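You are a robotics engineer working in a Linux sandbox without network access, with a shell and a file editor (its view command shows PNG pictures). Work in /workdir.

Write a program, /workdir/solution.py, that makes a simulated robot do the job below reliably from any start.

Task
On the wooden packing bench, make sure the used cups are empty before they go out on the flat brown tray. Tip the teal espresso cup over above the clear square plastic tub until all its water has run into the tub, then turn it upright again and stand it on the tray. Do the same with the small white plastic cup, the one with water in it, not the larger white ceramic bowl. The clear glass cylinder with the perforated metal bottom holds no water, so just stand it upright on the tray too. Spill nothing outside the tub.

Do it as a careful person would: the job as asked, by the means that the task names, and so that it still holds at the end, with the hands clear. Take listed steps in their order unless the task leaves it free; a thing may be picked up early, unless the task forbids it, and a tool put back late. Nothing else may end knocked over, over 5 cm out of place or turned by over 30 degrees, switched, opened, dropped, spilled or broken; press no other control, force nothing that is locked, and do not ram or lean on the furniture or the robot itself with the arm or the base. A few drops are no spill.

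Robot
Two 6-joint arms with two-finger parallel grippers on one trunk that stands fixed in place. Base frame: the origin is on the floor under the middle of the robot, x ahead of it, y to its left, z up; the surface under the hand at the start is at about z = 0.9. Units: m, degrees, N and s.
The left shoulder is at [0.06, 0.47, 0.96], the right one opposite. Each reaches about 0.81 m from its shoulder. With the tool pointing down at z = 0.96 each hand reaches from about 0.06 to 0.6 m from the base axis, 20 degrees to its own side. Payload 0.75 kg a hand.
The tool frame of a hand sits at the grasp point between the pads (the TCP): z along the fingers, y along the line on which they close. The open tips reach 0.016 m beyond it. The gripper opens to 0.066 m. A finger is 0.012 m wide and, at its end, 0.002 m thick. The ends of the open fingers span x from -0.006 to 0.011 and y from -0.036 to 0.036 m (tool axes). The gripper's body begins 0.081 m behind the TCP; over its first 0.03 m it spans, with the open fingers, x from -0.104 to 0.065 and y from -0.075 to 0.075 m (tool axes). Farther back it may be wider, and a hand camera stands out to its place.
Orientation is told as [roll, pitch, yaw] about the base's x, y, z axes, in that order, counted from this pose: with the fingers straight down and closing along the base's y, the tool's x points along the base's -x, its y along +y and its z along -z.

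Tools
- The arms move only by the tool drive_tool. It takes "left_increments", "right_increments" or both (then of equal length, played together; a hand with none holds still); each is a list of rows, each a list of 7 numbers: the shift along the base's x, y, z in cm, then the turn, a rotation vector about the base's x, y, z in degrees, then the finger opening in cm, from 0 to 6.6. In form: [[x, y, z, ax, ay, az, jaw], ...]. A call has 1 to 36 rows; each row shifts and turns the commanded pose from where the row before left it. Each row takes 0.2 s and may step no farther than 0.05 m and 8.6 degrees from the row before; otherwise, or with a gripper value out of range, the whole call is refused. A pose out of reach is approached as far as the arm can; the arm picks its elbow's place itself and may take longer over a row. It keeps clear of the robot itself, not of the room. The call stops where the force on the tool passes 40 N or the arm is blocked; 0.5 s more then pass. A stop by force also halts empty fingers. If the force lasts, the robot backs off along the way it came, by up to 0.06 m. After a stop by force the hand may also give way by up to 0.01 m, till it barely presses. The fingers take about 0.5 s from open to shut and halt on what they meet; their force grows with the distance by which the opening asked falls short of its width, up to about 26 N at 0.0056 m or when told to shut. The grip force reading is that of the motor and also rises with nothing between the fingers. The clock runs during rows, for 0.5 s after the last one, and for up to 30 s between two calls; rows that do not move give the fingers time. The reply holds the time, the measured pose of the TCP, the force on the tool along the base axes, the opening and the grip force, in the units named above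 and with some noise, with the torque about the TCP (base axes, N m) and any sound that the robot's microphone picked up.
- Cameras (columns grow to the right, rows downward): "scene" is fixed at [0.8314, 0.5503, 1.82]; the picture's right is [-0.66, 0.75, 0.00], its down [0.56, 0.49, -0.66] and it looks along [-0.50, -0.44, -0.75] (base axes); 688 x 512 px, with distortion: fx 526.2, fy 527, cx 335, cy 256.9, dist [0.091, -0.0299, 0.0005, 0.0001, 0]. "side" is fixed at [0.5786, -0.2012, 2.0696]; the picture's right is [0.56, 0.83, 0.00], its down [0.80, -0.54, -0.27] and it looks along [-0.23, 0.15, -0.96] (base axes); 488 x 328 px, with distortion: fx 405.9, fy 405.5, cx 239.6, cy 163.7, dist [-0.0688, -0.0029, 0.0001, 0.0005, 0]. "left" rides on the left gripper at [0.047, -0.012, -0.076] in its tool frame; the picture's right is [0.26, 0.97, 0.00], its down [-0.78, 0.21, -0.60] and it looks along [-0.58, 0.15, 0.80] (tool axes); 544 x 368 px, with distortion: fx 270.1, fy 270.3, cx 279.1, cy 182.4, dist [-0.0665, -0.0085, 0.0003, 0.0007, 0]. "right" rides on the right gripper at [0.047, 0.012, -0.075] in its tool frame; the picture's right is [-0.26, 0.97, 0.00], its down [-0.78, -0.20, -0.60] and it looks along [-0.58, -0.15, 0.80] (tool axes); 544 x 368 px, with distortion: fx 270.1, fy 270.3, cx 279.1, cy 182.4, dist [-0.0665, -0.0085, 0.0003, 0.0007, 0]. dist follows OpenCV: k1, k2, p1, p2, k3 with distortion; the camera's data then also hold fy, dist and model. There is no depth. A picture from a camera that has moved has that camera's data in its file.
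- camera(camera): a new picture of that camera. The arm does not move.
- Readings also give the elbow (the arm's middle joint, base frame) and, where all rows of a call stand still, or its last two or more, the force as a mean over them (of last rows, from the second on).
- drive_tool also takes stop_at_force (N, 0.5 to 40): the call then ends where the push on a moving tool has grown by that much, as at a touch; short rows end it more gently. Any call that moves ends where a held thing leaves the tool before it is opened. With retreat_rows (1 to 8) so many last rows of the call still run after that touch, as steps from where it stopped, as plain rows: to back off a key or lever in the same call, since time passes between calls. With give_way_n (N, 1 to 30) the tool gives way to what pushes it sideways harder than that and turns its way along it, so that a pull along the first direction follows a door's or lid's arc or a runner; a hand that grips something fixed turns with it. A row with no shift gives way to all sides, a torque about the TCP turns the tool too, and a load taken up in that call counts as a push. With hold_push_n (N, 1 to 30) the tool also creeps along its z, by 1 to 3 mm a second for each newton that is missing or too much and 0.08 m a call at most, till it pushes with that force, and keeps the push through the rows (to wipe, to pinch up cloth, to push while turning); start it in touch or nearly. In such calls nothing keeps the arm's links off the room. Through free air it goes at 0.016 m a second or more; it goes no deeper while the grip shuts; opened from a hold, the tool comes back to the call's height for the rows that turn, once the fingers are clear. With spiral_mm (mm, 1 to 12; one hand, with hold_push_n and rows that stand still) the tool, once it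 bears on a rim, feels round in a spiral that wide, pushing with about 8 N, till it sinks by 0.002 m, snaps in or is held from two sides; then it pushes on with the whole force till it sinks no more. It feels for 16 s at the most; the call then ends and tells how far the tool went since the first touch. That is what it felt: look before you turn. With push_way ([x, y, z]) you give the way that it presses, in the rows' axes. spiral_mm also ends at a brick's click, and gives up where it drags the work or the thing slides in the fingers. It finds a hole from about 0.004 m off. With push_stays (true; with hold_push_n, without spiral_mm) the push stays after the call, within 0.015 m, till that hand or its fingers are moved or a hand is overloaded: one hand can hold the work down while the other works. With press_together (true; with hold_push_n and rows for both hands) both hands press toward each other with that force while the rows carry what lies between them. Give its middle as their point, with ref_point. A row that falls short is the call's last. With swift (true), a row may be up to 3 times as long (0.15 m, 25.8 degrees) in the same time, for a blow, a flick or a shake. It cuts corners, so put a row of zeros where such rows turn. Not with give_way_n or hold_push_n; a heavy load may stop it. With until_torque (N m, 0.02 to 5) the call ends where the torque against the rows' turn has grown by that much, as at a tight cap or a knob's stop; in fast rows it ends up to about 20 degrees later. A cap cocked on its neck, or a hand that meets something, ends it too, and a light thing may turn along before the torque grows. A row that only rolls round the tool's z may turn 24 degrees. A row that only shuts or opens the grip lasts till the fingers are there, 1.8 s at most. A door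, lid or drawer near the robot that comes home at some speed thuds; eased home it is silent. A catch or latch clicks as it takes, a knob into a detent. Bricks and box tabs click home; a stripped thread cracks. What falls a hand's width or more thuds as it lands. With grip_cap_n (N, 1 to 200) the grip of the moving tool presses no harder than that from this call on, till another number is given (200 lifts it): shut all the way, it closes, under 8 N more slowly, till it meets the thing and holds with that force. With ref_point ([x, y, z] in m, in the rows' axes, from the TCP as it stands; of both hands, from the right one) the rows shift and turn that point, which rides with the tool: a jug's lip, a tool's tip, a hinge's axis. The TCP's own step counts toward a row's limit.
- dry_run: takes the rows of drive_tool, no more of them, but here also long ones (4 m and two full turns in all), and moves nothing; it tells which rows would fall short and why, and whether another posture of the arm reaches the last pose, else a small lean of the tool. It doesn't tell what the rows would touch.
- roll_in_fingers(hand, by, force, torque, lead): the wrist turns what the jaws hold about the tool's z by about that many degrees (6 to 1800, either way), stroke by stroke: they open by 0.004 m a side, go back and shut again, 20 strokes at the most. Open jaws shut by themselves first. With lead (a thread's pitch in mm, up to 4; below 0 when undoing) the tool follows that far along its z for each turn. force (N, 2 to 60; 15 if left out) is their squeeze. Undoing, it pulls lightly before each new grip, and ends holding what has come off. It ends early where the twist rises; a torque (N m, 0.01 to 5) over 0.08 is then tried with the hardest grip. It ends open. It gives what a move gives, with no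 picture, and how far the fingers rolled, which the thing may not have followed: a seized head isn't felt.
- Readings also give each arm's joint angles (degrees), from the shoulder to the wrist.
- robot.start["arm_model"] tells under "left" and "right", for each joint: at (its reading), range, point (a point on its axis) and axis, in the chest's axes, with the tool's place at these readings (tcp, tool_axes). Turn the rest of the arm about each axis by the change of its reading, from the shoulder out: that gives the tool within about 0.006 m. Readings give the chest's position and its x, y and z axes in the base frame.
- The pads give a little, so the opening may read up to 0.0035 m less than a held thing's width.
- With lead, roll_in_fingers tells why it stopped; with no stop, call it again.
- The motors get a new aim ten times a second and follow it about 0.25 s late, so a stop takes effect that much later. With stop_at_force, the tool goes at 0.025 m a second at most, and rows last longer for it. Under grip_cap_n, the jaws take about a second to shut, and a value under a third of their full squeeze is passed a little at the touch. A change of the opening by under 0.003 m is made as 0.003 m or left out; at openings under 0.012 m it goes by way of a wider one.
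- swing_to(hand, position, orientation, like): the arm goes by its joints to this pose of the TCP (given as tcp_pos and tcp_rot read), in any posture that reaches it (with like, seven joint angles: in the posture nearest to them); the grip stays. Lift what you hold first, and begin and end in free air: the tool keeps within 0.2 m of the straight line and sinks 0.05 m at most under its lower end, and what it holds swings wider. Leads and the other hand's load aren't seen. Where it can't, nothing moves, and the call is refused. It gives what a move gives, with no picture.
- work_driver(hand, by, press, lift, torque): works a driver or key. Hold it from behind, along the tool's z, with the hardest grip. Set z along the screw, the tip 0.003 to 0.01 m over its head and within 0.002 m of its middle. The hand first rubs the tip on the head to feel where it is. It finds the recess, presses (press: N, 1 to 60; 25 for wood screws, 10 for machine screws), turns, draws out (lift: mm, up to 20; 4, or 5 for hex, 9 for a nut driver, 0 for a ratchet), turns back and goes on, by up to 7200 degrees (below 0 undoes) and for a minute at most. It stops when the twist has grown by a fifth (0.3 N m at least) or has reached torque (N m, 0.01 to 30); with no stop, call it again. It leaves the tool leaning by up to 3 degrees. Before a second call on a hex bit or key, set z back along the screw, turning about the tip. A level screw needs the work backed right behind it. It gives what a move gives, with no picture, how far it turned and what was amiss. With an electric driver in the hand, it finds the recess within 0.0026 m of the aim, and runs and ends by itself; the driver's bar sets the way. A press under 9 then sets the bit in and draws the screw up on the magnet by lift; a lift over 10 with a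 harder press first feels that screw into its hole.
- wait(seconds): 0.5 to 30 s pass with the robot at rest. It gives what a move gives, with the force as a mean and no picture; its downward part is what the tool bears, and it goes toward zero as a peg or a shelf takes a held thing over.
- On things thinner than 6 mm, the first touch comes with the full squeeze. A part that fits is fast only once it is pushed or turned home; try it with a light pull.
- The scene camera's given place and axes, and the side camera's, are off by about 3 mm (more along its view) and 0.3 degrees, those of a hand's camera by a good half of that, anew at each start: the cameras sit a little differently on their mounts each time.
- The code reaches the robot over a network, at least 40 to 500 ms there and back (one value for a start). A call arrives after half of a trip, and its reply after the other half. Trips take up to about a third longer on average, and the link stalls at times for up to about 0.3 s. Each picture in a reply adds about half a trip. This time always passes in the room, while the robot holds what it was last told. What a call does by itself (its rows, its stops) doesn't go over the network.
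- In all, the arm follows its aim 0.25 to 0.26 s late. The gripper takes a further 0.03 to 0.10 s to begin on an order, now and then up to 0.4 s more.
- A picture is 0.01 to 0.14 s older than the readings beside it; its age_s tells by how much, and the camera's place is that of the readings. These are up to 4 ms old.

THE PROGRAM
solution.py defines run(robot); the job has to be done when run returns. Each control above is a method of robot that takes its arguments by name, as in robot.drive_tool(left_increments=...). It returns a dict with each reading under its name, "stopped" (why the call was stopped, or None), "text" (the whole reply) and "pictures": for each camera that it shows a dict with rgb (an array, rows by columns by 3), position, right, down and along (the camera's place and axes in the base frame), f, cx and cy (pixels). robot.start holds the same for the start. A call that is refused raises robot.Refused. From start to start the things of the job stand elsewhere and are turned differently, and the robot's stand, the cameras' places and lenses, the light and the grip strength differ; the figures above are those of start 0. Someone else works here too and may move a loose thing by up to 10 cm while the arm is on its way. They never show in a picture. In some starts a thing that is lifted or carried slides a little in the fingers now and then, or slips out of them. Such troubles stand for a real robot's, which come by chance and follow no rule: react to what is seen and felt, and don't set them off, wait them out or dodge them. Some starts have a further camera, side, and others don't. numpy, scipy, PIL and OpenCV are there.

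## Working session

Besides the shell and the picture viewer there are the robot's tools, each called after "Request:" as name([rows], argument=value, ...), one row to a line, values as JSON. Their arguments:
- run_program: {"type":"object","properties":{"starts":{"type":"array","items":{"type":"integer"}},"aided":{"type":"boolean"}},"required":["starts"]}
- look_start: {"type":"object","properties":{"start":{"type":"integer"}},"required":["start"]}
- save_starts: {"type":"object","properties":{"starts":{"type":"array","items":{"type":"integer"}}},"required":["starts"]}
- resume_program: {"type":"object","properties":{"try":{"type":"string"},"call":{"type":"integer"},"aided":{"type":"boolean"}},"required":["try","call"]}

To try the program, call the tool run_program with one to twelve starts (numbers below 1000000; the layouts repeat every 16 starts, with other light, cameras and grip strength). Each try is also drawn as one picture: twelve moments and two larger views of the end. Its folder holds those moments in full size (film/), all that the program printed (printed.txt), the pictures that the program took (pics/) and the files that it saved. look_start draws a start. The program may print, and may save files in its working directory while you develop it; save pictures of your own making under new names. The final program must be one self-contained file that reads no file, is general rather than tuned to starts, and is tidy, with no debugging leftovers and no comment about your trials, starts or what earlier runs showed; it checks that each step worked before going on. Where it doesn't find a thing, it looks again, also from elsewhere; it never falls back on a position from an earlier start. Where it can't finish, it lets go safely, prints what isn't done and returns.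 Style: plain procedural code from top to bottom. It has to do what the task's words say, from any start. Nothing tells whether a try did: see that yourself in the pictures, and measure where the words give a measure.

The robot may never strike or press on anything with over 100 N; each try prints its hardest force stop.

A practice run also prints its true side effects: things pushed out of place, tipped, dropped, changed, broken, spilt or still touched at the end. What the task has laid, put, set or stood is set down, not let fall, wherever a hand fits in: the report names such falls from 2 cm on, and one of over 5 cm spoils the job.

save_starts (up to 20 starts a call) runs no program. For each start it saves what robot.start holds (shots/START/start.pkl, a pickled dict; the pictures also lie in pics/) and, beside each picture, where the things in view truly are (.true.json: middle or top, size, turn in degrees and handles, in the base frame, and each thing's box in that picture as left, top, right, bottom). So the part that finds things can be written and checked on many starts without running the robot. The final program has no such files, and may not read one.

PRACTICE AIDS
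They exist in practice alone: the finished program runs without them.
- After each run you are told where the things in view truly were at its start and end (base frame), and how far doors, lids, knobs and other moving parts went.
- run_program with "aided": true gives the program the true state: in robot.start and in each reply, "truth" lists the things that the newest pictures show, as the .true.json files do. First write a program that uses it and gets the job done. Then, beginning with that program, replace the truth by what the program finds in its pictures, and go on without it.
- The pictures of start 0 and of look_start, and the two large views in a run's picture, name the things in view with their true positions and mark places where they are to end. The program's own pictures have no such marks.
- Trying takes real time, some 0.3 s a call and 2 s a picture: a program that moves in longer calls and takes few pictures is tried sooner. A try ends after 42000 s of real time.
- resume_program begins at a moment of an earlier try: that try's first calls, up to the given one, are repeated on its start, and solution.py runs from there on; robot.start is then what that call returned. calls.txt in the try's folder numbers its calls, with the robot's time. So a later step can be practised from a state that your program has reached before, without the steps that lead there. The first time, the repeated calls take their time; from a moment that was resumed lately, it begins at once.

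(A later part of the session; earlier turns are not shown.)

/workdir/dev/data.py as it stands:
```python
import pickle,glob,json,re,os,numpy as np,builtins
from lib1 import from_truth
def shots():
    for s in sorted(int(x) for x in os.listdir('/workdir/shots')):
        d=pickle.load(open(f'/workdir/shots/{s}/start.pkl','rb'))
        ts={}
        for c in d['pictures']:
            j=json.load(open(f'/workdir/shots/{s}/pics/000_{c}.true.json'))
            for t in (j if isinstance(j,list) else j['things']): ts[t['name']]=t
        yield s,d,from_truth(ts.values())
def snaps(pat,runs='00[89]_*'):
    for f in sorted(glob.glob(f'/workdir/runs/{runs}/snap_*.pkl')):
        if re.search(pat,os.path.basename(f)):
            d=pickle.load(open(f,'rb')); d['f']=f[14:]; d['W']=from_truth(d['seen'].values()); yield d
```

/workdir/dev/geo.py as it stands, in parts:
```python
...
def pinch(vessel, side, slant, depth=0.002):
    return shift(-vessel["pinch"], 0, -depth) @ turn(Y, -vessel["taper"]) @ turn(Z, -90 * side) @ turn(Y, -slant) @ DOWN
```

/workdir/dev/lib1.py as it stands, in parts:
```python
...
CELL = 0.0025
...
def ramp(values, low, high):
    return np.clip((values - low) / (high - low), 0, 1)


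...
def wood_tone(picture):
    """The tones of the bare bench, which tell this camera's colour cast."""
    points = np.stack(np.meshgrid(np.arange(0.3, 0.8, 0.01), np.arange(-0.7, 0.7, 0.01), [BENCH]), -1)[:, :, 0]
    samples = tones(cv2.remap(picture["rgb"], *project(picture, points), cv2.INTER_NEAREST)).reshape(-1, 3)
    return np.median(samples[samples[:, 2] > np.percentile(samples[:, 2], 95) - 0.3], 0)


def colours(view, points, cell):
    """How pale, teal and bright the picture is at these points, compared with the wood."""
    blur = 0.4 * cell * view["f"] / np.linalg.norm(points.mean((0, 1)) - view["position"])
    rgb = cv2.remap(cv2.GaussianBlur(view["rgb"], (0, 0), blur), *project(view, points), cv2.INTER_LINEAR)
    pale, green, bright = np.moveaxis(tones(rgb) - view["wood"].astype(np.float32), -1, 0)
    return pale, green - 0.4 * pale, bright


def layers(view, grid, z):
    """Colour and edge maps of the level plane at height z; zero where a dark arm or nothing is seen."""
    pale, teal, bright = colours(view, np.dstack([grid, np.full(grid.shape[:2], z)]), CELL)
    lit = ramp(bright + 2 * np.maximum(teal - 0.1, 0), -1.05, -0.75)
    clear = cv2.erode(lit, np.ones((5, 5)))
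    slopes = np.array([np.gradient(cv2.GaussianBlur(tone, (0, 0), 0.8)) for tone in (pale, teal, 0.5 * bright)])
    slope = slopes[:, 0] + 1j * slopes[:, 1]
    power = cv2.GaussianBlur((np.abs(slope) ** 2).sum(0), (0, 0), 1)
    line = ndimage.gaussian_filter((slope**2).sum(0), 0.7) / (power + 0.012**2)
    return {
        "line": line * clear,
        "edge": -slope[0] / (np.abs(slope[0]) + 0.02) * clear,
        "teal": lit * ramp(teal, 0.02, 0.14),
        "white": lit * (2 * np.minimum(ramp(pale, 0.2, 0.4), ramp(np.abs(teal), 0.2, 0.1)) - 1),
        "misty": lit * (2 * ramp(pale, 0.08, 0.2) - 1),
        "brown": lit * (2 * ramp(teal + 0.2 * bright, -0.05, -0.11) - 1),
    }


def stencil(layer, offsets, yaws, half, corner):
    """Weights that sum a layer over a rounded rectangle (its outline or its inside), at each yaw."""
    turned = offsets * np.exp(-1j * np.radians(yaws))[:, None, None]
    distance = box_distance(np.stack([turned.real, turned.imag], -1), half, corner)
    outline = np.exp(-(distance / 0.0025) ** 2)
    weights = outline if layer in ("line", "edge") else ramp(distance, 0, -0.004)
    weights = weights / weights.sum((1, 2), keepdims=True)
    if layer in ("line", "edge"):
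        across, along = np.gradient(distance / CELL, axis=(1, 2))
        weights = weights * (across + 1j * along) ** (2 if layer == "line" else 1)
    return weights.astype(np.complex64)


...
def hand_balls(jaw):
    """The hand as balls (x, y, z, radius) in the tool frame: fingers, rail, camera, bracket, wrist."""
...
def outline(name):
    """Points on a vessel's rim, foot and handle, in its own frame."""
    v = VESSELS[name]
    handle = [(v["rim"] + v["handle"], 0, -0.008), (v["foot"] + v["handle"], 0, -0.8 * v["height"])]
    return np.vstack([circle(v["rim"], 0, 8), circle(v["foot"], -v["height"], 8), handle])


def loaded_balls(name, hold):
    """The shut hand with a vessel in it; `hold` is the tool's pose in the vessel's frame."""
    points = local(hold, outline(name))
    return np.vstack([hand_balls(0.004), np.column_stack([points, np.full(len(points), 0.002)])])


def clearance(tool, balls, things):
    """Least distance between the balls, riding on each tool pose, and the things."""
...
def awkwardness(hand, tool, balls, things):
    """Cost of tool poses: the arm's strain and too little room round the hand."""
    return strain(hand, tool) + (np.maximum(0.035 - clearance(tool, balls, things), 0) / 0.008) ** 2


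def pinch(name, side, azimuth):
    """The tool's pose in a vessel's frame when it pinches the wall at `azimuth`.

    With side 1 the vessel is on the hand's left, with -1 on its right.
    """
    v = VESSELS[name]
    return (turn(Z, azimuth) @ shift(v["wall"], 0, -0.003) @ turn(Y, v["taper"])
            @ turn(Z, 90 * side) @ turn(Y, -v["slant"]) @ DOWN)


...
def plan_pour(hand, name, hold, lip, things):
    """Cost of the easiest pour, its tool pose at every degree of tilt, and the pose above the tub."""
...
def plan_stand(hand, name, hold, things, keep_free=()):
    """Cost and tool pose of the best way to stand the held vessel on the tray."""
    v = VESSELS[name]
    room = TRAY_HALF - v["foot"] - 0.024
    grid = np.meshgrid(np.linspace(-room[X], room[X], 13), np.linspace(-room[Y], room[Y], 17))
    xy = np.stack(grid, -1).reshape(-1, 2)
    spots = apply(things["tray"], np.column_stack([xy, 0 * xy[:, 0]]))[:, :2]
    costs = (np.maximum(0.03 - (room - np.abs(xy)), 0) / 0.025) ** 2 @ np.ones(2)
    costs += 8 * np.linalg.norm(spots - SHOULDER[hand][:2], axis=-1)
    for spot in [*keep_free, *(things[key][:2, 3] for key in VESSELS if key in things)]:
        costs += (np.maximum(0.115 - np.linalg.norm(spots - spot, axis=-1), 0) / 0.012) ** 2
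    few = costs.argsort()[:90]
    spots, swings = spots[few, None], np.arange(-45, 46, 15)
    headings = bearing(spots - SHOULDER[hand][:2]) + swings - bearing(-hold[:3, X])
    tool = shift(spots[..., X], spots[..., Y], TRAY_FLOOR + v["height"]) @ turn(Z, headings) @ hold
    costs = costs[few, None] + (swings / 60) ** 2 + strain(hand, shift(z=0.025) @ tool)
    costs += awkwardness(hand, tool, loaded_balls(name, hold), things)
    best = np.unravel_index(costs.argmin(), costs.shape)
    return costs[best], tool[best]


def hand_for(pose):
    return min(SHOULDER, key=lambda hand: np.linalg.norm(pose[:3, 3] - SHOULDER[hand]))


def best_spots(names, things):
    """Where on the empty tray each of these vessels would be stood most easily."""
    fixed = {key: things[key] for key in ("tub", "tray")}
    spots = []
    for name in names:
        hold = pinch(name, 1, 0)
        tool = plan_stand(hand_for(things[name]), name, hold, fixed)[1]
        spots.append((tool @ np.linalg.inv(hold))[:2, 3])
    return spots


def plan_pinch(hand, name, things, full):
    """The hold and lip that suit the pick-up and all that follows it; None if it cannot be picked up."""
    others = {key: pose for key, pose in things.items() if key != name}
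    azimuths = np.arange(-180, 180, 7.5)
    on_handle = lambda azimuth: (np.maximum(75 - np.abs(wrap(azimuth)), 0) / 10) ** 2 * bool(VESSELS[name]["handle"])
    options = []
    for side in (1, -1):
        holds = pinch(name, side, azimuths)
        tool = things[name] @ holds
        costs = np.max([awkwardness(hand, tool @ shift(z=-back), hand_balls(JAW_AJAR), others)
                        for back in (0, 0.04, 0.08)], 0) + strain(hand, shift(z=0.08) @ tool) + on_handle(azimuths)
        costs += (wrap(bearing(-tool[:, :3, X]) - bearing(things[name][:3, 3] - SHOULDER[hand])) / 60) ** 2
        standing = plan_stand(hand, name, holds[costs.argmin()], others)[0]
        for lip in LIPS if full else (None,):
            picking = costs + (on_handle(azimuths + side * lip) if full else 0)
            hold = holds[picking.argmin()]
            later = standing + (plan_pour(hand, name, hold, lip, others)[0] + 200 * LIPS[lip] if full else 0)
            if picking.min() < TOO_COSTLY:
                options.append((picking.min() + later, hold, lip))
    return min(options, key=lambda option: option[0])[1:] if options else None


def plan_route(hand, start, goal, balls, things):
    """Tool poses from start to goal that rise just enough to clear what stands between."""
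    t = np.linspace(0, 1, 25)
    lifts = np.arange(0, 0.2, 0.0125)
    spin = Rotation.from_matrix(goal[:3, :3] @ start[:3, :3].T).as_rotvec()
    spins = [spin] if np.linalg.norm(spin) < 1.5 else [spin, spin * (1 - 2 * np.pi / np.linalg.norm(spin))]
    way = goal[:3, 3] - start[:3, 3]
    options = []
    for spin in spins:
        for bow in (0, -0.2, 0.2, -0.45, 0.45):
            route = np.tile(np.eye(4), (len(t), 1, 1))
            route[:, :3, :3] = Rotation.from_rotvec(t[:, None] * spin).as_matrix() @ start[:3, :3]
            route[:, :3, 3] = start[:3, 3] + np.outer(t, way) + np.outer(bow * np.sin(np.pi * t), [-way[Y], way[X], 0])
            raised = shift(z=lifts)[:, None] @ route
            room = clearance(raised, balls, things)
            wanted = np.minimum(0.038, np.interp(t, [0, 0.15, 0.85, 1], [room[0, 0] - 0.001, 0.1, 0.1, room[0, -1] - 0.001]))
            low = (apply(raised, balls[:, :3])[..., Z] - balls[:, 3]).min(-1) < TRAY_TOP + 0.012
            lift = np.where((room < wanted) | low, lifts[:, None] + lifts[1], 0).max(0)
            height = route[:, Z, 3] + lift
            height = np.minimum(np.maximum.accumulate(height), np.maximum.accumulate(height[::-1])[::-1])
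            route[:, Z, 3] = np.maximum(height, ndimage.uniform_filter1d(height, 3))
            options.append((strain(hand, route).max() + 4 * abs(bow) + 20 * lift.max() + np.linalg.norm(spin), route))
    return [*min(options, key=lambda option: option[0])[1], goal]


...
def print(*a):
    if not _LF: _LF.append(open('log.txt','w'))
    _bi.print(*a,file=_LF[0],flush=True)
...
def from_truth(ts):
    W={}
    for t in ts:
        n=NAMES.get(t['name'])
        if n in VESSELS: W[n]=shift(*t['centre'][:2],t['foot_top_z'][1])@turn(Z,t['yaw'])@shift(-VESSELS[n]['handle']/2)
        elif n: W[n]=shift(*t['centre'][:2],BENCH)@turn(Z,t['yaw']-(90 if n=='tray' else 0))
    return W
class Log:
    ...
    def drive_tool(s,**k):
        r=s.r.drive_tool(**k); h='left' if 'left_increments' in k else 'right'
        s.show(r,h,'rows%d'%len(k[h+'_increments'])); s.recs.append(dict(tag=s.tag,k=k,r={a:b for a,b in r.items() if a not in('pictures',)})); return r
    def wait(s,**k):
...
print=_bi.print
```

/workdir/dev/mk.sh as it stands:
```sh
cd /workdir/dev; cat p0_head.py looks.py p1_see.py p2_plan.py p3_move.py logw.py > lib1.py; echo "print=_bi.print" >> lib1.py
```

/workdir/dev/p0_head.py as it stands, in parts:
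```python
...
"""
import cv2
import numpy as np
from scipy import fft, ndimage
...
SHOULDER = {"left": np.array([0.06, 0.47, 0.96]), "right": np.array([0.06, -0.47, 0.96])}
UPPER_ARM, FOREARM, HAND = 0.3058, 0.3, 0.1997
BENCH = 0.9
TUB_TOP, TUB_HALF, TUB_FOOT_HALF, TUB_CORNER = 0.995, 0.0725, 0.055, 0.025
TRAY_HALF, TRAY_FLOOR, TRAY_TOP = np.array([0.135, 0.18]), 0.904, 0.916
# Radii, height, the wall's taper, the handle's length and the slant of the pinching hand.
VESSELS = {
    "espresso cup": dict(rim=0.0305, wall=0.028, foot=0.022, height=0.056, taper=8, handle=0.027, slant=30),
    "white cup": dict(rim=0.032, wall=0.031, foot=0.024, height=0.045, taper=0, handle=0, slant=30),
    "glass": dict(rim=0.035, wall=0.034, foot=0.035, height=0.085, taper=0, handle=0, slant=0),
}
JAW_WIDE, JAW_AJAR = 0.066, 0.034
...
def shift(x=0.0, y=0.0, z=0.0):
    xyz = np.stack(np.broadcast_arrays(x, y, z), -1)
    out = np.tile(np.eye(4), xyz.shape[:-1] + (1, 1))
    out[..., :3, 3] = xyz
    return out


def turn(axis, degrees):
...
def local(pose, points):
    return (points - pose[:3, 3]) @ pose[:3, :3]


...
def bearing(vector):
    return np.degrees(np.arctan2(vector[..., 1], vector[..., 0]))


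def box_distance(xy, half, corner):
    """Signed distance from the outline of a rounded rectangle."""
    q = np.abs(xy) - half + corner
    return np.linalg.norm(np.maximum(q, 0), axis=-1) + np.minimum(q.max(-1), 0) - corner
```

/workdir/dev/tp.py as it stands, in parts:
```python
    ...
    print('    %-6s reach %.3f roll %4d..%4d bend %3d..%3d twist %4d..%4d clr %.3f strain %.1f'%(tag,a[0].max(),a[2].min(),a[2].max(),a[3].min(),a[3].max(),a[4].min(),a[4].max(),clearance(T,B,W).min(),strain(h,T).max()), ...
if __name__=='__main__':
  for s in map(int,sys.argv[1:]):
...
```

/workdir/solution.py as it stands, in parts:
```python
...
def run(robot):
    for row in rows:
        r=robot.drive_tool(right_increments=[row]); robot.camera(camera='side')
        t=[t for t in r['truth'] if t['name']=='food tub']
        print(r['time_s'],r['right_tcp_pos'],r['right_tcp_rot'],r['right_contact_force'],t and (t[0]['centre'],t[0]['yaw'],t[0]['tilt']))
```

View /workdir/dev/m1.png

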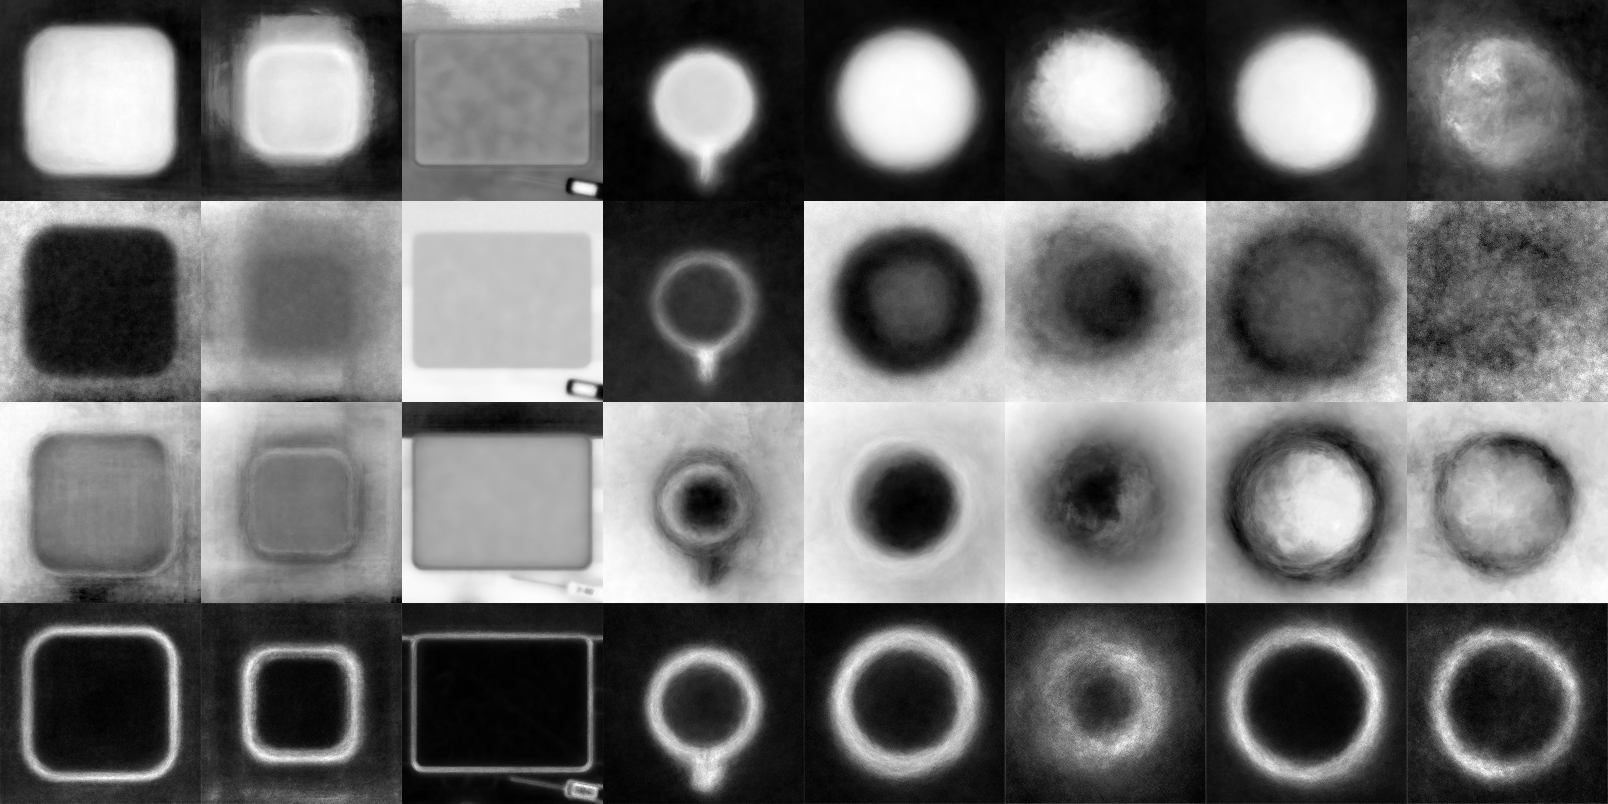

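```bash
cd /workdir/dev && python3 - <<'E'
s=open('p1_see.py').read()
a=s.index('    return {\n        "line"'); b=s.index('def stencil')
s=s[:a]+'''    white = lit * ramp(pale, 0.2, 0.4) * ramp(np.abs(teal), 0.16, 0.08)
    return {
        "line": line * clear,
        "edge": -slope[0] / (np.abs(slope[0]) + 0.02) * clear,
        "wood": lit * ramp(pale, 0.2, 0.08),
        "misty": lit * ramp(pale, 0.08, 0.2) * ramp(pale, 0.55, 0.4) * ramp(bright, -0.5, -0.25),
        "white": white,
        "grey": white * ramp(bright, -0.1, -0.35),
        "teal": lit * ramp(teal, 0.02, 0.14),
        "brown": lit * ramp(teal + 0.2 * bright, -0.05, -0.11) * ramp(pale, 0.45, 0.3),
    }


'''+s[b:]
a=s.index('def stencil')
s=s[:a]+'''def stencil(layer, region, distance):
    """Weights that average a layer inside, on or round a shape, given the signed distance from it."""
    weights = {"in": ramp(distance, 0, -0.004), "on": np.exp(-(distance / 0.0025) ** 2),
               "round": ramp(np.abs(distance - 0.009), 0.006, 0.004)}[region]
    weights = weights / weights.sum((1, 2), keepdims=True)
    if layer in ("line", "edge"):
        across, along = np.gradient(distance / CELL, axis=(1, 2))
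        weights = weights * (across + 1j * along) ** (2 if layer == "line" else 1)
    return weights.astype(np.complex64)


'''
open('p1_see.py','w').write(s)
E
sed -i 's/TUB_TOP, TUB_HALF, TUB_FOOT_HALF, TUB_CORNER = .*/TUB_TOP, TUB_HALF, TUB_FOOT_HALF, TUB_CORNER = 0.995, 0.073, 0.053, 0.028/' p0_head.py; sh mk.sh
cat > train.py <<'E'
from data import *
from lib1 import *
import sys,time
from scipy.optimize import minimize
PL={"espresso cup":[(0.056,0.0295,0.0295),(0.004,0.022,0.022)],"white cup":[(0.045,0.032,0.032),(0.004,0.024,0.024)],"glass":[(0.085,0.035,0.035),(0.004,0.034,0.034)],
"tub":[(0.095,TUB_HALF,TUB_CORNER),(0.003,TUB_FOOT_HALF,TUB_CORNER)],"tray":[(0.014,TRAY_HALF,0.02)]}
TERMS=[('line','on'),('edge','on'),('wood','in'),('wood','round'),('misty','in'),('white','in'),('white','round'),('grey','in'),('teal','in'),('teal','on'),('brown','in'),('brown','round')]
def feats(n,v,grid,yaw):
    rows,cols=(fft.fftfreq(s,1/s)*CELL for s in grid.shape[:2]); t=((rows[:,None]+1j*cols)*np.exp(-1j*np.radians(yaw)))[None]
    out=[]
    for h,half,c in PL[n]:
        M=layers(v,grid,BENCH+h); d=box_distance(np.stack([t.real,t.imag],-1),half,c)
        for l,r in TERMS: out.append(fft.ifft2(fft.fft2(M[l].astype('c8'))*fft.fft2(stencil(l,r,d)[0]).conj()).real)
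    return np.stack(out,-1)
def mkgrid(c,hx,hy):
    nx,ny=(fft.next_fast_len(int(2*h/CELL)) for h in(hx,hy))
    return np.stack(np.meshgrid((np.arange(nx)-nx//2)*CELL+c[0],(np.arange(ny)-ny//2)*CELL+c[1],indexing='ij'),-1)
WOOD={}
def wood(run,cam):
    s=int(run.split('start')[1].split('/')[0])
    if (s,cam) not in WOOD: WOOD[s,cam]=wood_tone(pickle.load(open(f'/workdir/shots/{s}/start.pkl','rb'))['pictures'][cam])
    return WOOD[s,cam]
def cases(n):
    for s,d,W in shots():
        for c in('scene','side'):
            if n in W and (c=='scene' or s<32): yield f'{s}{c}',dict(d['pictures'][c],wood=wood_tone(d['pictures'][c])),W,None,.012
    pat={'espresso cup':'right_esp','white cup':'right_whi','glass':'left_(gl|at)','tub':'_entry|right_dry','tray':'_g?above'}[n]
    for d in snaps(pat):
        yield d['f'][9:-4].replace('/snap',''),dict(d['pic'],wood=wood(d['f'],d['cam'])),d['W'],d['W'][n][:2,3],.02 if d['cam'] in('left','right') else .012
if __name__=='__main__':
  n=sys.argv[1]; D=[]
  for tag,v,W,c,tol in cases(n):
    g=mkgrid((.45,0),.36,.8) if c is None else mkgrid(c,*[.13+np.max(PL[n][0][1])+.02]*2)
    F=feats(n,v,g,bearing(W[n][:3,0]))
    d=np.linalg.norm(g-W[n][:2,3],axis=-1)
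    ok=(np.min([np.linalg.norm(g-S[:2],axis=-1) for S in SHOULDER.values()],0)<.68)&(g[...,0]>.24)&(g[...,0]<.68)&(abs(g[...,1])<.66) if c is None else d<.13
    if n!='espresso cup' and n in VESSELS and 'espresso cup' in W: ok&=np.linalg.norm(g-W['espresso cup'][:2,3],axis=-1)>.05
    if n=='glass' and 'white cup' in W: ok&=np.linalg.norm(g-W['white cup'][:2,3],axis=-1)>.05
    neg=ok&(d>tol+.005); 
    k=F[...,0]+F[...,1]+F[...,-len(TERMS)]+F[...,1-len(TERMS)]; k=k+(F[...,[4,5,9,10]].sum(-1) if n!='tray' else F[...,10])*.3
    neg&=(k>np.percentile(k[neg],80))|(np.random.rand(*k.shape)<.02)
    D.append((tag,F[d<tol].astype('f2'),(g-W[n][:2,3])[d<tol].astype('f4'),F[neg].astype('f2'),g[neg].astype('f4')))
  pickle.dump(D,open(f'/tmp/F_{n[:3]}.pkl','wb'))
E
cat > fit.py <<'E'
import sys,pickle,numpy as np
from train import PL,TERMS
from scipy.optimize import minimize
n=sys.argv[1]; l1=float(sys.argv[2]); D=pickle.load(open(f'/tmp/F_{n[:3]}.pkl','rb'))
names=[f'{"top" if i==0 else "foot"}:{l}/{r}' for i in range(len(PL[n])) for l,r in TERMS]
D=[(t,P.astype('f4'),e,N.astype('f4'),g) for t,P,e,N,g in D]
sign=np.array([{'line/on':1,'edge/on':1,'wood/in':-1,'wood/round':1,'white/round':-1,'brown/round':-1}.get(k.split(':')[1],0) for k in names])
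w=np.array([1. if 'line' in k or 'edge' in k else 0 for k in names]); b=0
def report(w,show=8):
    R=[]
    for t,P,e,N,g in D:
        p=P@w; q=N@w; R.append((p.max()-q.max(),p.max(),q.max(),t,(e[p.argmax()]*1000).round(),g[q.argmax()].round(2)))
    R.sort(key=lambda r:r[0]); 
    print('pos',np.percentile([r[1] for r in R],[0,5,25,50,100]).round(2),'neg',np.percentile([r[2] for r in R],[0,50,75,95,100]).round(2),'wrong',sum(r[0]<0 for r in R),'of',len(R))
    for r in R[:show]: print('  %.2f pos %.2f neg %.2f'%r[:3],*r[3:])
if len(sys.argv)>3:
    w=np.zeros(len(names))
    for a in sys.argv[3:]: k,v=a.split('='); w[names.index(k)]=float(v)
    report(w); sys.exit()
NEG=[]
for it in range(7):
    POS=np.array([P[(P@w).argmax()] for t,P,e,N,g in D]); NEG+= [N[(N@w).argsort()[-1:]] for t,P,e,N,g in D]; NG=np.vstack(NEG)
    def f(x):
        ww=x[:len(names)]-x[len(names):-1]; p=POS@ww+x[-1]; q=NG@ww+x[-1]
        hp=np.clip(1-p,0,None); hq=np.clip(1+q,0,None); hub=lambda h:np.where(h<1,h*h/2,h-.5)
        L=hub(hp).mean()+3*hub(hq).mean()+l1*x[:-1].sum()+l1*.2*(ww@ww)
        gp=-np.minimum(hp,1)/len(p); gq=3*np.minimum(hq,1)/len(q); gw=gp@POS+gq@NG+l1*.4*ww
        return L,np.concatenate([gw+l1,-gw+l1,[gp.sum()+gq.sum()]])
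    bd=[(0,0 if s<0 else None) for s in sign]+[(0,0 if s>0 else None) for s in sign]+[(None,None)]
    x=minimize(f,np.zeros(2*len(names)+1),jac=True,bounds=bd,method='L-BFGS-B').x; w=x[:len(names)]-x[len(names):-1]
print(n,' '.join(f'{k}={v:.2f}' for k,v in zip(names,w) if abs(v)>.02),'b',x[-1].round(2)); report(w)
E
export OMP_NUM_THREADS=1 OPENBLAS_NUM_THREADS=1; (python3 train.py "espresso cup"; python3 train.py "white cup"; python3 train.py tray)& (python3 train.py glass; python3 train.py tub); wait; for n in "espresso cup" "white cup" glass tub tray; do python3 fit.py "$n" 0.004; done
```

```text
espresso cup top:edge/on=0.35 top:wood/in=-0.07 top:misty/in=1.13 top:white/in=0.55 top:white/round=-1.93 top:grey/in=0.51 top:teal/in=-4.42 top:teal/on=6.60 top:brown/in=0.95 foot:edge/on=0.17 foot:wood/in=-0.67 foot:misty/in=-0.80 foot:grey/in=0.41 foot:teal/in=0.60 foot:teal/on=-1.36 b -2.39
pos [1.9  2.22 2.71 3.13 5.12] neg [0.64 1.38 1.6  2.13 3.18] wrong 3 of 120
  -0.84 pos 2.34 neg 3.18 37scene [8. 9.] [ 0.36 -0.45]
  -0.39 pos 2.32 neg 2.71 54scene [ 2. 11.] [ 0.32 -0.49]
  -0.30 pos 2.45 neg 2.75 53scene [  0. -11.] [ 0.35 -0.48]
  0.26 pos 2.44 neg 2.19 34scene [10.  1.] [ 0.4  -0.44]
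  0.27 pos 1.90 neg 1.63 10side [-2.  0.] [ 0.47 -0.54]
  0.36 pos 2.62 neg 2.26 19scene [-7. -9.] [ 0.42 -0.43]
  0.36 pos 2.58 neg 2.22 28scene [6. 8.] [ 0.29 -0.42]
  0.45 pos 2.33 neg 1.88 16side [-3. -0.] [ 0.4  -0.35]
white cup top:line/on=0.61 top:edge/on=0.73 top:misty/in=-2.69 top:white/in=0.66 top:white/round=-3.01 top:grey/in=1.56 top:brown/in=-1.93 foot:edge/on=1.33 foot:wood/in=-0.30 foot:misty/in=1.45 foot:white/in=0.76 foot:grey/in=-0.22 foot:brown/in=2.65 foot:brown/round=-1.02 b -3.61
pos [1.23 3.08 3.87 4.15 5.57] neg [1.2  2.5  2.78 3.61 4.06] wrong 5 of 120
  -1.11 pos 1.23 neg 2.34 4_008_right_whifar [-10.   0.] [ 0.61 -0.47]
  -0.95 pos 3.04 neg 3.99 53scene [ -3. -10.] [ 0.52 -0.52]
  -0.85 pos 1.64 neg 2.49 4_011_right_whinear [-8.  5.] [ 0.62 -0.46]
  -0.09 pos 3.96 neg 4.06 19scene [ -7. -10.] [ 0.57 -0.47]
  -0.05 pos 3.21 neg 3.26 54scene [ 2. 11.] [ 0.43 -0.46]
  0.09 pos 3.93 neg 3.84 23side [-2. -1.] [0.66 0.15]
  0.16 pos 3.13 neg 2.97 8scene [ 2. -1.] [ 0.28 -0.27]
  0.22 pos 4.01 neg 3.80 48scene [ 6. -2.] [0.61 0.1 ]
glass top:line/on=2.18 top:wood/in=-0.38 top:misty/in=-1.52 top:white/in=-1.06 top:white/round=-0.29 top:grey/in=-1.14 foot:line/on=1.74 foot:edge/on=0.94 foot:wood/in=-0.12 foot:misty/in=0.45 foot:white/in=0.41 foot:white/round=-4.75 foot:grey/in=-1.28 foot:teal/on=-1.68 foot:brown/in=-0.64 b -1.82
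pos [0.17 1.44 2.17 2.64 3.65] neg [0.07 0.71 0.98 1.47 3.35] wrong 3 of 172
  -1.06 pos 0.17 neg 1.23 19scene [-2. -7.] [ 0.43 -0.48]
  -0.53 pos 0.29 neg 0.82 1scene [ 5. -4.] [ 0.68 -0.32]
  -0.49 pos 2.86 neg 3.35 26scene [-4. 10.] [0.46 0.28]
  0.42 pos 1.60 neg 1.18 12_035_left_gl30far [-18.  -2.] [0.31 0.35]
  0.51 pos 1.31 neg 0.80 12_040_left_at [-15.  -2.] [0.41 0.41]
  0.52 pos 1.43 neg 0.91 18_029_left_gl0far [ 10. -15.] [0.53 0.26]
  0.65 pos 1.24 neg 0.60 15_040_left_at [-5.  5.] [0.42 0.43]
  0.66 pos 1.14 neg 0.48 15_038_left_gl30near [-2.  8.] [0.42 0.44]
tub top:line/on=2.34 top:edge/on=0.79 top:wood/in=-2.83 top:misty/in=-1.54 top:white/in=-0.04 top:white/round=-0.04 top:grey/in=0.32 top:brown/in=0.17 foot:line/on=1.96 foot:edge/on=0.07 foot:wood/in=-2.05 foot:misty/in=0.18 foot:white/in=-0.39 foot:white/round=-1.57 foot:grey/in=0.66 foot:brown/in=0.05 foot:brown/round=-1.14 b -1.03
pos [-0.52  0.05  1.01  1.65  2.56] neg [-0.57  0.11  0.3   0.73  1.33] wrong 6 of 152
  -0.52 pos -0.52 neg 0.00 4_018_right_dry [ 0. -8.] [ 0.63 -0.17]
  -0.27 pos -0.24 neg 0.03 4_014_right_entry [-10. -12.] [ 0.47 -0.24]
  -0.10 pos -0.00 neg 0.10 15_018_right_dry [-2.  0.] [ 0.58 -0.19]
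  -0.07 pos 0.05 neg 0.12 12_014_right_entry [-15.   8.] [ 0.33 -0.19]
  -0.04 pos -0.04 neg 0.00 8_018_right_dry [2. 8.] [ 0.4  -0.33]
  -0.01 pos -0.01 neg 0.00 9_018_right_dry [-5. -8.] [ 0.48 -0.4 ]
  0.02 pos 0.02 neg 0.00 13_018_right_dry [-2.  2.] [ 0.56 -0.37]
  0.02 pos 0.24 neg 0.22 1_014_right_entry [ 8. -2.] [ 0.5  -0.16]
tray top:line/on=0.50 top:edge/on=4.39 top:wood/in=-0.95 top:misty/in=-1.26 top:white/round=-0.03 top:brown/in=1.03 top:brown/round=-2.08 b -1.14
pos [-0.16  0.04  0.41  0.88  2.02] neg [-0.07  0.43  0.63  0.94  1.27] wrong 32 of 166
  -0.51 pos 0.21 neg 0.71 17scene [-5.  8.] [0.49 0.  ]
  -0.50 pos 0.26 neg 0.76 49scene [-2.  8.] [ 0.24 -0.62]
  -0.47 pos 0.32 neg 0.79 11scene [  5. -10.] [0.39 0.16]
  -0.42 pos 0.22 neg 0.64 11_025_scene_above [  5. -10.] [0.39 0.16]
  -0.28 pos -0.04 neg 0.24 53scene [-5. -8.] [0.68 0.63]
  -0.26 pos 0.60 neg 0.87 11_061_scene_gabove [10. -5.] [0.4  0.16]
  -0.20 pos 0.06 neg 0.26 5_054_left_gabove [ 5. 18.] [0.38 0.04]
  -0.20 pos 0.68 neg 0.88 27scene [-8.  5.] [0.37 0.15]
```

```bash
cd /workdir/dev && cat > vw.py <<'E'
from train import *
import sys
rows=[]
for a in sys.argv[2:]:
    n={'e':'espresso cup','w':'white cup','g':'glass','t':'tub','y':'tray'}[a[0]]; s,num=a[1:].split('_')
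    f=glob.glob(f'/workdir/runs/{sys.argv[1]}_start{s}/snap_{int(num):03d}_*')[0]; d=pickle.load(open(f,'rb')); W=from_truth(d['seen'].values())
    v=dict(d['pic'],wood=wood(f,d['cam'])); g=mkgrid(W[n][:2,3],*[.12 if n in VESSELS else .16 if n=='tub' else .26]*2)
    r=[cv2.resize(np.ascontiguousarray(v['rgb'][::-1,::-1,::-1]),(355,240),interpolation=cv2.INTER_AREA)]
    h=PL[n][0 if n!='glass' else 1][0]; M=layers(v,g,BENCH+h); P=np.dstack([g,np.full(g.shape[:2],BENCH+h)])
    pale,teal,br=colours(v,P,CELL)
    G=lambda *a:cv2.resize((np.clip(np.dstack(a if len(a)==3 else a*3),0,1)*255).astype('u1')[::-1,::-1],(240,240))
    L=M['line']; hsv=G(np.angle(L)/np.pi*.35+.35,np.ones(L.shape),abs(L))
    r+=[G(pale/.8+.1),G(teal/.5+.5),G(br/2+.7),cv2.cvtColor(hsv,cv2.COLOR_HSV2BGR),G(M['white'],M['teal'],M['wood'])]
    r=np.hstack(r); cv2.putText(r,a,(4,16),0,.55,(0,255,0),2); rows.append(r)
cv2.imwrite('m1.png',np.vstack(rows))
E
python3 vw.py '00[89]' w4_8 g12_35 t4_14 t4_18 t12_14 y5_54
```

```text
(no output)
```

View /workdir/dev/m1.png

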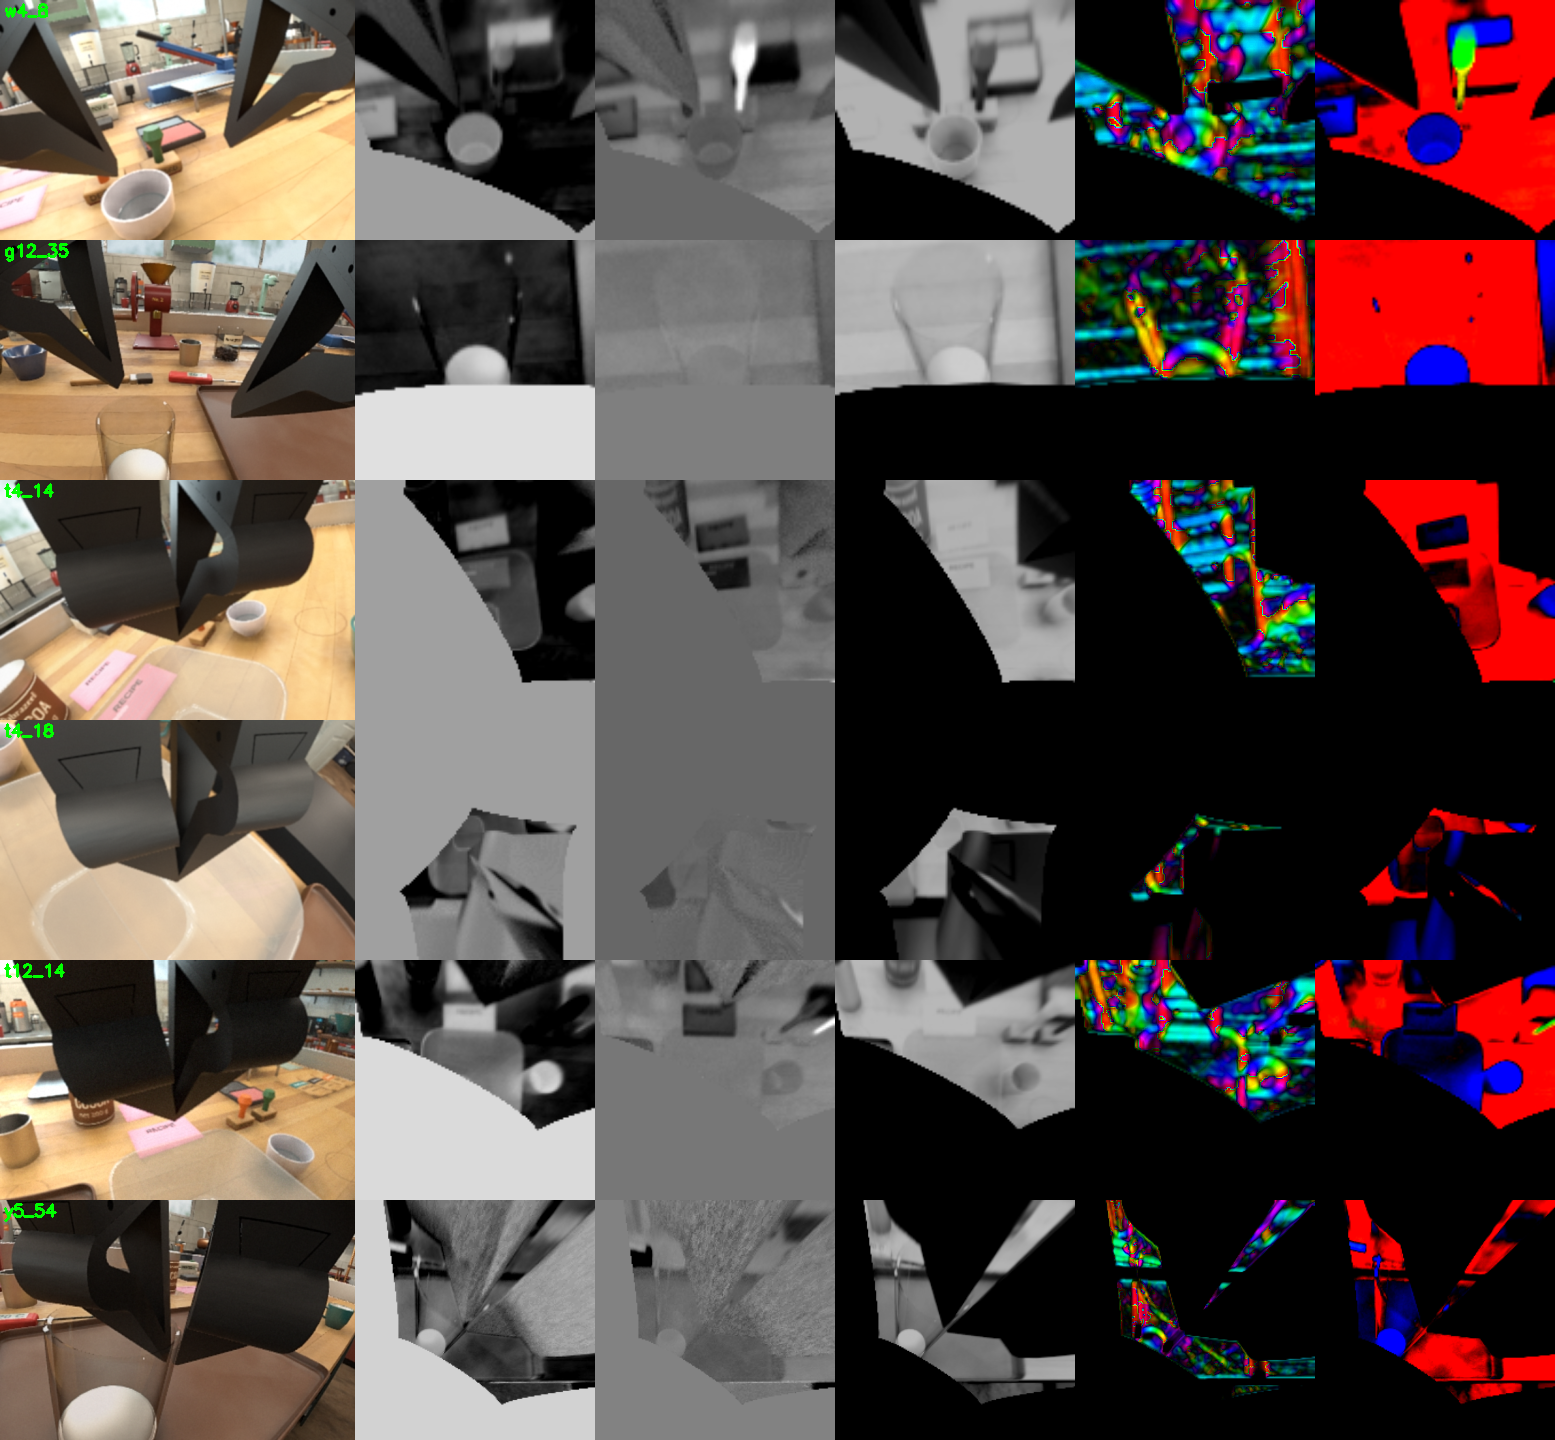

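```bash
cd /workdir/dev && python3 - <<'E'
s=open('p0_head.py').read()
s=s.replace("and the slant of the pinching hand.","and the slants a pinching hand may have.")
s=s.replace("handle=0.027, slant=30","handle=0.027, slants=(30, 45)").replace("handle=0, slant=30","handle=0, slants=(30, 45)").replace("handle=0, slant=0","handle=0, slants=(10, 30)")
open('p0_head.py','w').write(s)
s=open('p2_plan.py').read()
s=s.replace('''def loaded_balls(name, hold):
    """The shut hand with a vessel in it; `hold` is the tool's pose in the vessel's frame."""
    points = local(hold, outline(name))
    return np.vstack([hand_balls(0.004),''','''def loaded_balls(name, hold, jaw=0.004):
    """The hand with a vessel in it; `hold` is the tool's pose in the vessel's frame."""
    points = local(hold, outline(name))
    return np.vstack([hand_balls(jaw),''')
s=s.replace("def pinch(name, side, azimuth):","def pinch(name, side, slant, azimuth):").replace('turn(Y, -v["slant"])','turn(Y, -slant)')
s=s.replace("costs += awkwardness(hand, tool, loaded_balls(name, hold), things)","costs += awkwardness(hand, tool, loaded_balls(name, hold, JAW_AJAR), things)")
s=s.replace("hold = pinch(name, 1, 0)",'hold = pinch(name, 1, VESSELS[name]["slants"][0], 0)')
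s=s.replace("def plan_pinch(hand, name, things, full):","def plan_pinch(hand, name, things, full, keep_free):")
s=s.replace('''    for side in (1, -1):
        holds = pinch(name, side, azimuths)''','''    for side, (rank, slant) in product((1, -1), enumerate(VESSELS[name]["slants"])):
        holds = pinch(name, side, slant, azimuths)''')
s=s.replace("standing = plan_stand(hand, name, holds[costs.argmin()], others)[0]","standing = plan_stand(hand, name, holds[costs.argmin()], others, keep_free)[0]")
s=s.replace("options.append((picking.min() + later, hold, lip))","options.append((picking.min() + later + 6 * rank, hold, lip))")
s=s.replace("< TRAY_TOP + 0.012","< TRAY_TOP + 0.022")
s=s.replace("(np.maximum(0.115 - np.linalg.norm(spots - spot, axis=-1), 0) / 0.012) ** 2","(np.maximum(0.11 - np.linalg.norm(spots - spot, axis=-1), 0) / 0.01) ** 2")
open('p2_plan.py','w').write(s)
s=open('p0_head.py').read()
s=s.replace('"""\nimport cv2','"""\nfrom itertools import product\n\nimport cv2')
open('p0_head.py','w').write(s)
E
sh mk.sh; cat > tp.py <<'E'
from data import *
from lib1 import *
import sys,time
S=[int(a) for a in sys.argv[1:]] or range(16)
def reach(h,T): return np.linalg.norm(T[...,:3,3]-HAND*T[...,:3,2]-SHOULDER[h],axis=-1).max()
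for s,d,W in shots():
    if s not in S: continue
    t0=time.time(); out=[]
    todo=list(VESSELS)
    for n in VESSELS:
        todo.remove(n); h=hand_for(W[n]); full=n!='glass'; kf=best_spots(todo,W)
        hold,lip=plan_pinch(h,n,W,full,kf); O={k:v for k,v in W.items() if k!=n}; G=W[n]@hold
        sl=np.degrees(np.arccos(-hold[2,2])); txt=f"{n[:3]} sl{sl:.0f} pick r{reach(h,G@shift(z=-.08)):.2f} c{clearance(G,hand_balls(JAW_AJAR),O)*1e3:.0f}"
        if full:
            c,path,E=plan_pour(h,n,hold,lip,O); txt+=f" pour{lip} {c:.0f} r{max(reach(h,path),reach(h,E)):.3f} c{clearance(path,loaded_balls(n,hold),O).min()*1e3:.0f}"
        c,P=plan_stand(h,n,hold,O,kf); W[n]=P@np.linalg.inv(hold)
        m=TRAY_HALF-abs(local(W['tray'],W[n][:3,3])[:2])-VESSELS[n]['foot']
        out.append(txt+f" stand {c:.0f} r{reach(h,shift(z=.03)@P):.3f} c{clearance(P,loaded_balls(n,hold,JAW_AJAR),O)*1e3:.0f} m{m.min()*1e3:.0f}")
    print(s,' | '.join(out),'%.1fs'%(time.time()-t0))
E
python3 tp.py
```

```text
0 esp sl46 pick r0.48 c36 pour90 5 r0.553 c17 stand 7 r0.546 c35 m69 | whi sl30 pick r0.32 c150 pour120 4 r0.566 c22 stand 5 r0.512 c33 m38 | gla sl10 pick r0.43 c312 stand 3 r0.399 c123 m49 0.3s
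1 esp sl31 pick r0.41 c33 pour120 12 r0.571 c15 stand 5 r0.528 c41 m41 | whi sl30 pick r0.40 c35 pour120 4 r0.556 c22 stand 5 r0.459 c38 m38 | gla sl10 pick r0.47 c336 stand 4 r0.537 c122 m49 0.2s
2 esp sl31 pick r0.37 c92 pour120 7 r0.513 c19 stand 5 r0.527 c52 m54 | whi sl30 pick r0.38 c38 pour120 3 r0.528 c22 stand 4 r0.450 c35 m53 | gla sl10 pick r0.52 c269 stand 4 r0.514 c104 m49 0.2s
3 esp sl31 pick r0.54 c34 pour120 7 r0.556 c19 stand 10 r0.572 c31 m41 | whi sl30 pick r0.44 c76 pour120 3 r0.539 c22 stand 5 r0.512 c34 m38 | gla sl10 pick r0.43 c300 stand 4 r0.515 c100 m49 0.2s
4 esp sl31 pick r0.32 c96 pour120 9 r0.573 c19 stand 5 r0.528 c49 m41 | whi sl30 pick r0.44 c88 pour120 4 r0.555 c22 stand 5 r0.462 c33 m38 | gla sl10 pick r0.52 c310 stand 4 r0.537 c123 m49 0.2s
5 esp sl31 pick r0.32 c81 pour120 8 r0.545 c19 stand 5 r0.525 c37 m68 | whi sl30 pick r0.39 c96 pour120 3 r0.525 c22 stand 4 r0.436 c35 m38 | gla sl10 pick r0.42 c289 stand 4 r0.514 c93 m49 0.2s
6 esp sl31 pick r0.28 c83 pour120 8 r0.519 c18 stand 4 r0.485 c51 m57 | whi sl30 pick r0.33 c37 pour120 3 r0.461 c22 stand 4 r0.442 c40 m53 | gla sl10 pick r0.36 c336 stand 4 r0.486 c90 m49 0.2s
7 esp sl46 pick r0.24 c130 pour90 6 r0.550 c21 stand 26 r0.580 c11 m24 | whi sl45 pick r0.36 c66 pour120 4 r0.557 c14 stand 7 r0.545 c30 m38 | gla sl10 pick r0.42 c229 stand 3 r0.411 c109 m49 0.2s
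8 esp sl31 pick r0.44 c80 pour120 5 r0.521 c20 stand 7 r0.550 c32 m54 | whi sl30 pick r0.27 c36 pour120 3 r0.468 c22 stand 4 r0.468 c38 m53 | gla sl10 pick r0.38 c321 stand 3 r0.454 c106 m49 0.2s
9 esp sl31 pick r0.32 c113 pour120 5 r0.505 c19 stand 7 r0.552 c37 m41 | whi sl30 pick r0.44 c35 pour120 3 r0.487 c22 stand 5 r0.512 c37 m38 | gla sl10 pick r0.50 c328 stand 4 r0.515 c100 m49 0.2s
10 esp sl31 pick r0.43 c38 pour120 5 r0.504 c20 stand 5 r0.525 c47 m54 | whi sl30 pick r0.36 c40 pour120 3 r0.521 c22 stand 4 r0.420 c35 m53 | gla sl10 pick r0.51 c276 stand 4 r0.512 c118 m49 0.2s
11 esp sl31 pick r0.46 c42 pour120 10 r0.577 c19 stand 11 r0.567 c28 m24 | whi sl30 pick r0.35 c70 pour120 4 r0.560 c22 stand 6 r0.525 c33 m38 | gla sl10 pick r0.37 c314 stand 3 r0.399 c130 m49 0.2s
12 esp sl31 pick r0.29 c130 pour120 8 r0.527 c18 stand 5 r0.519 c36 m57 | whi sl30 pick r0.33 c35 pour120 3 r0.468 c22 stand 4 r0.481 c43 m53 | gla sl10 pick r0.39 c250 stand 3 r0.454 c91 m49 0.2s
13 esp sl31 pick r0.32 c93 pour120 8 r0.545 c19 stand 6 r0.535 c38 m69 | whi sl30 pick r0.43 c50 pour120 3 r0.529 c22 stand 4 r0.441 c39 m53 | gla sl10 pick r0.50 c255 stand 6 r0.547 c96 m37 0.2s
14 esp sl31 pick r0.34 c58 pour120 7 r0.517 c18 stand 5 r0.517 c66 m57 | whi sl30 pick r0.38 c39 pour120 3 r0.469 c22 stand 4 r0.468 c41 m53 | gla sl10 pick r0.46 c251 stand 4 r0.514 c89 m49 0.2s
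15 esp sl31 pick r0.36 c63 pour120 7 r0.556 c20 stand 12 r0.572 c49 m24 | whi sl30 pick r0.38 c35 pour120 3 r0.537 c22 stand 8 r0.542 c29 m24 | gla sl10 pick r0.39 c258 stand 3 r0.399 c126 m49 0.2s
```

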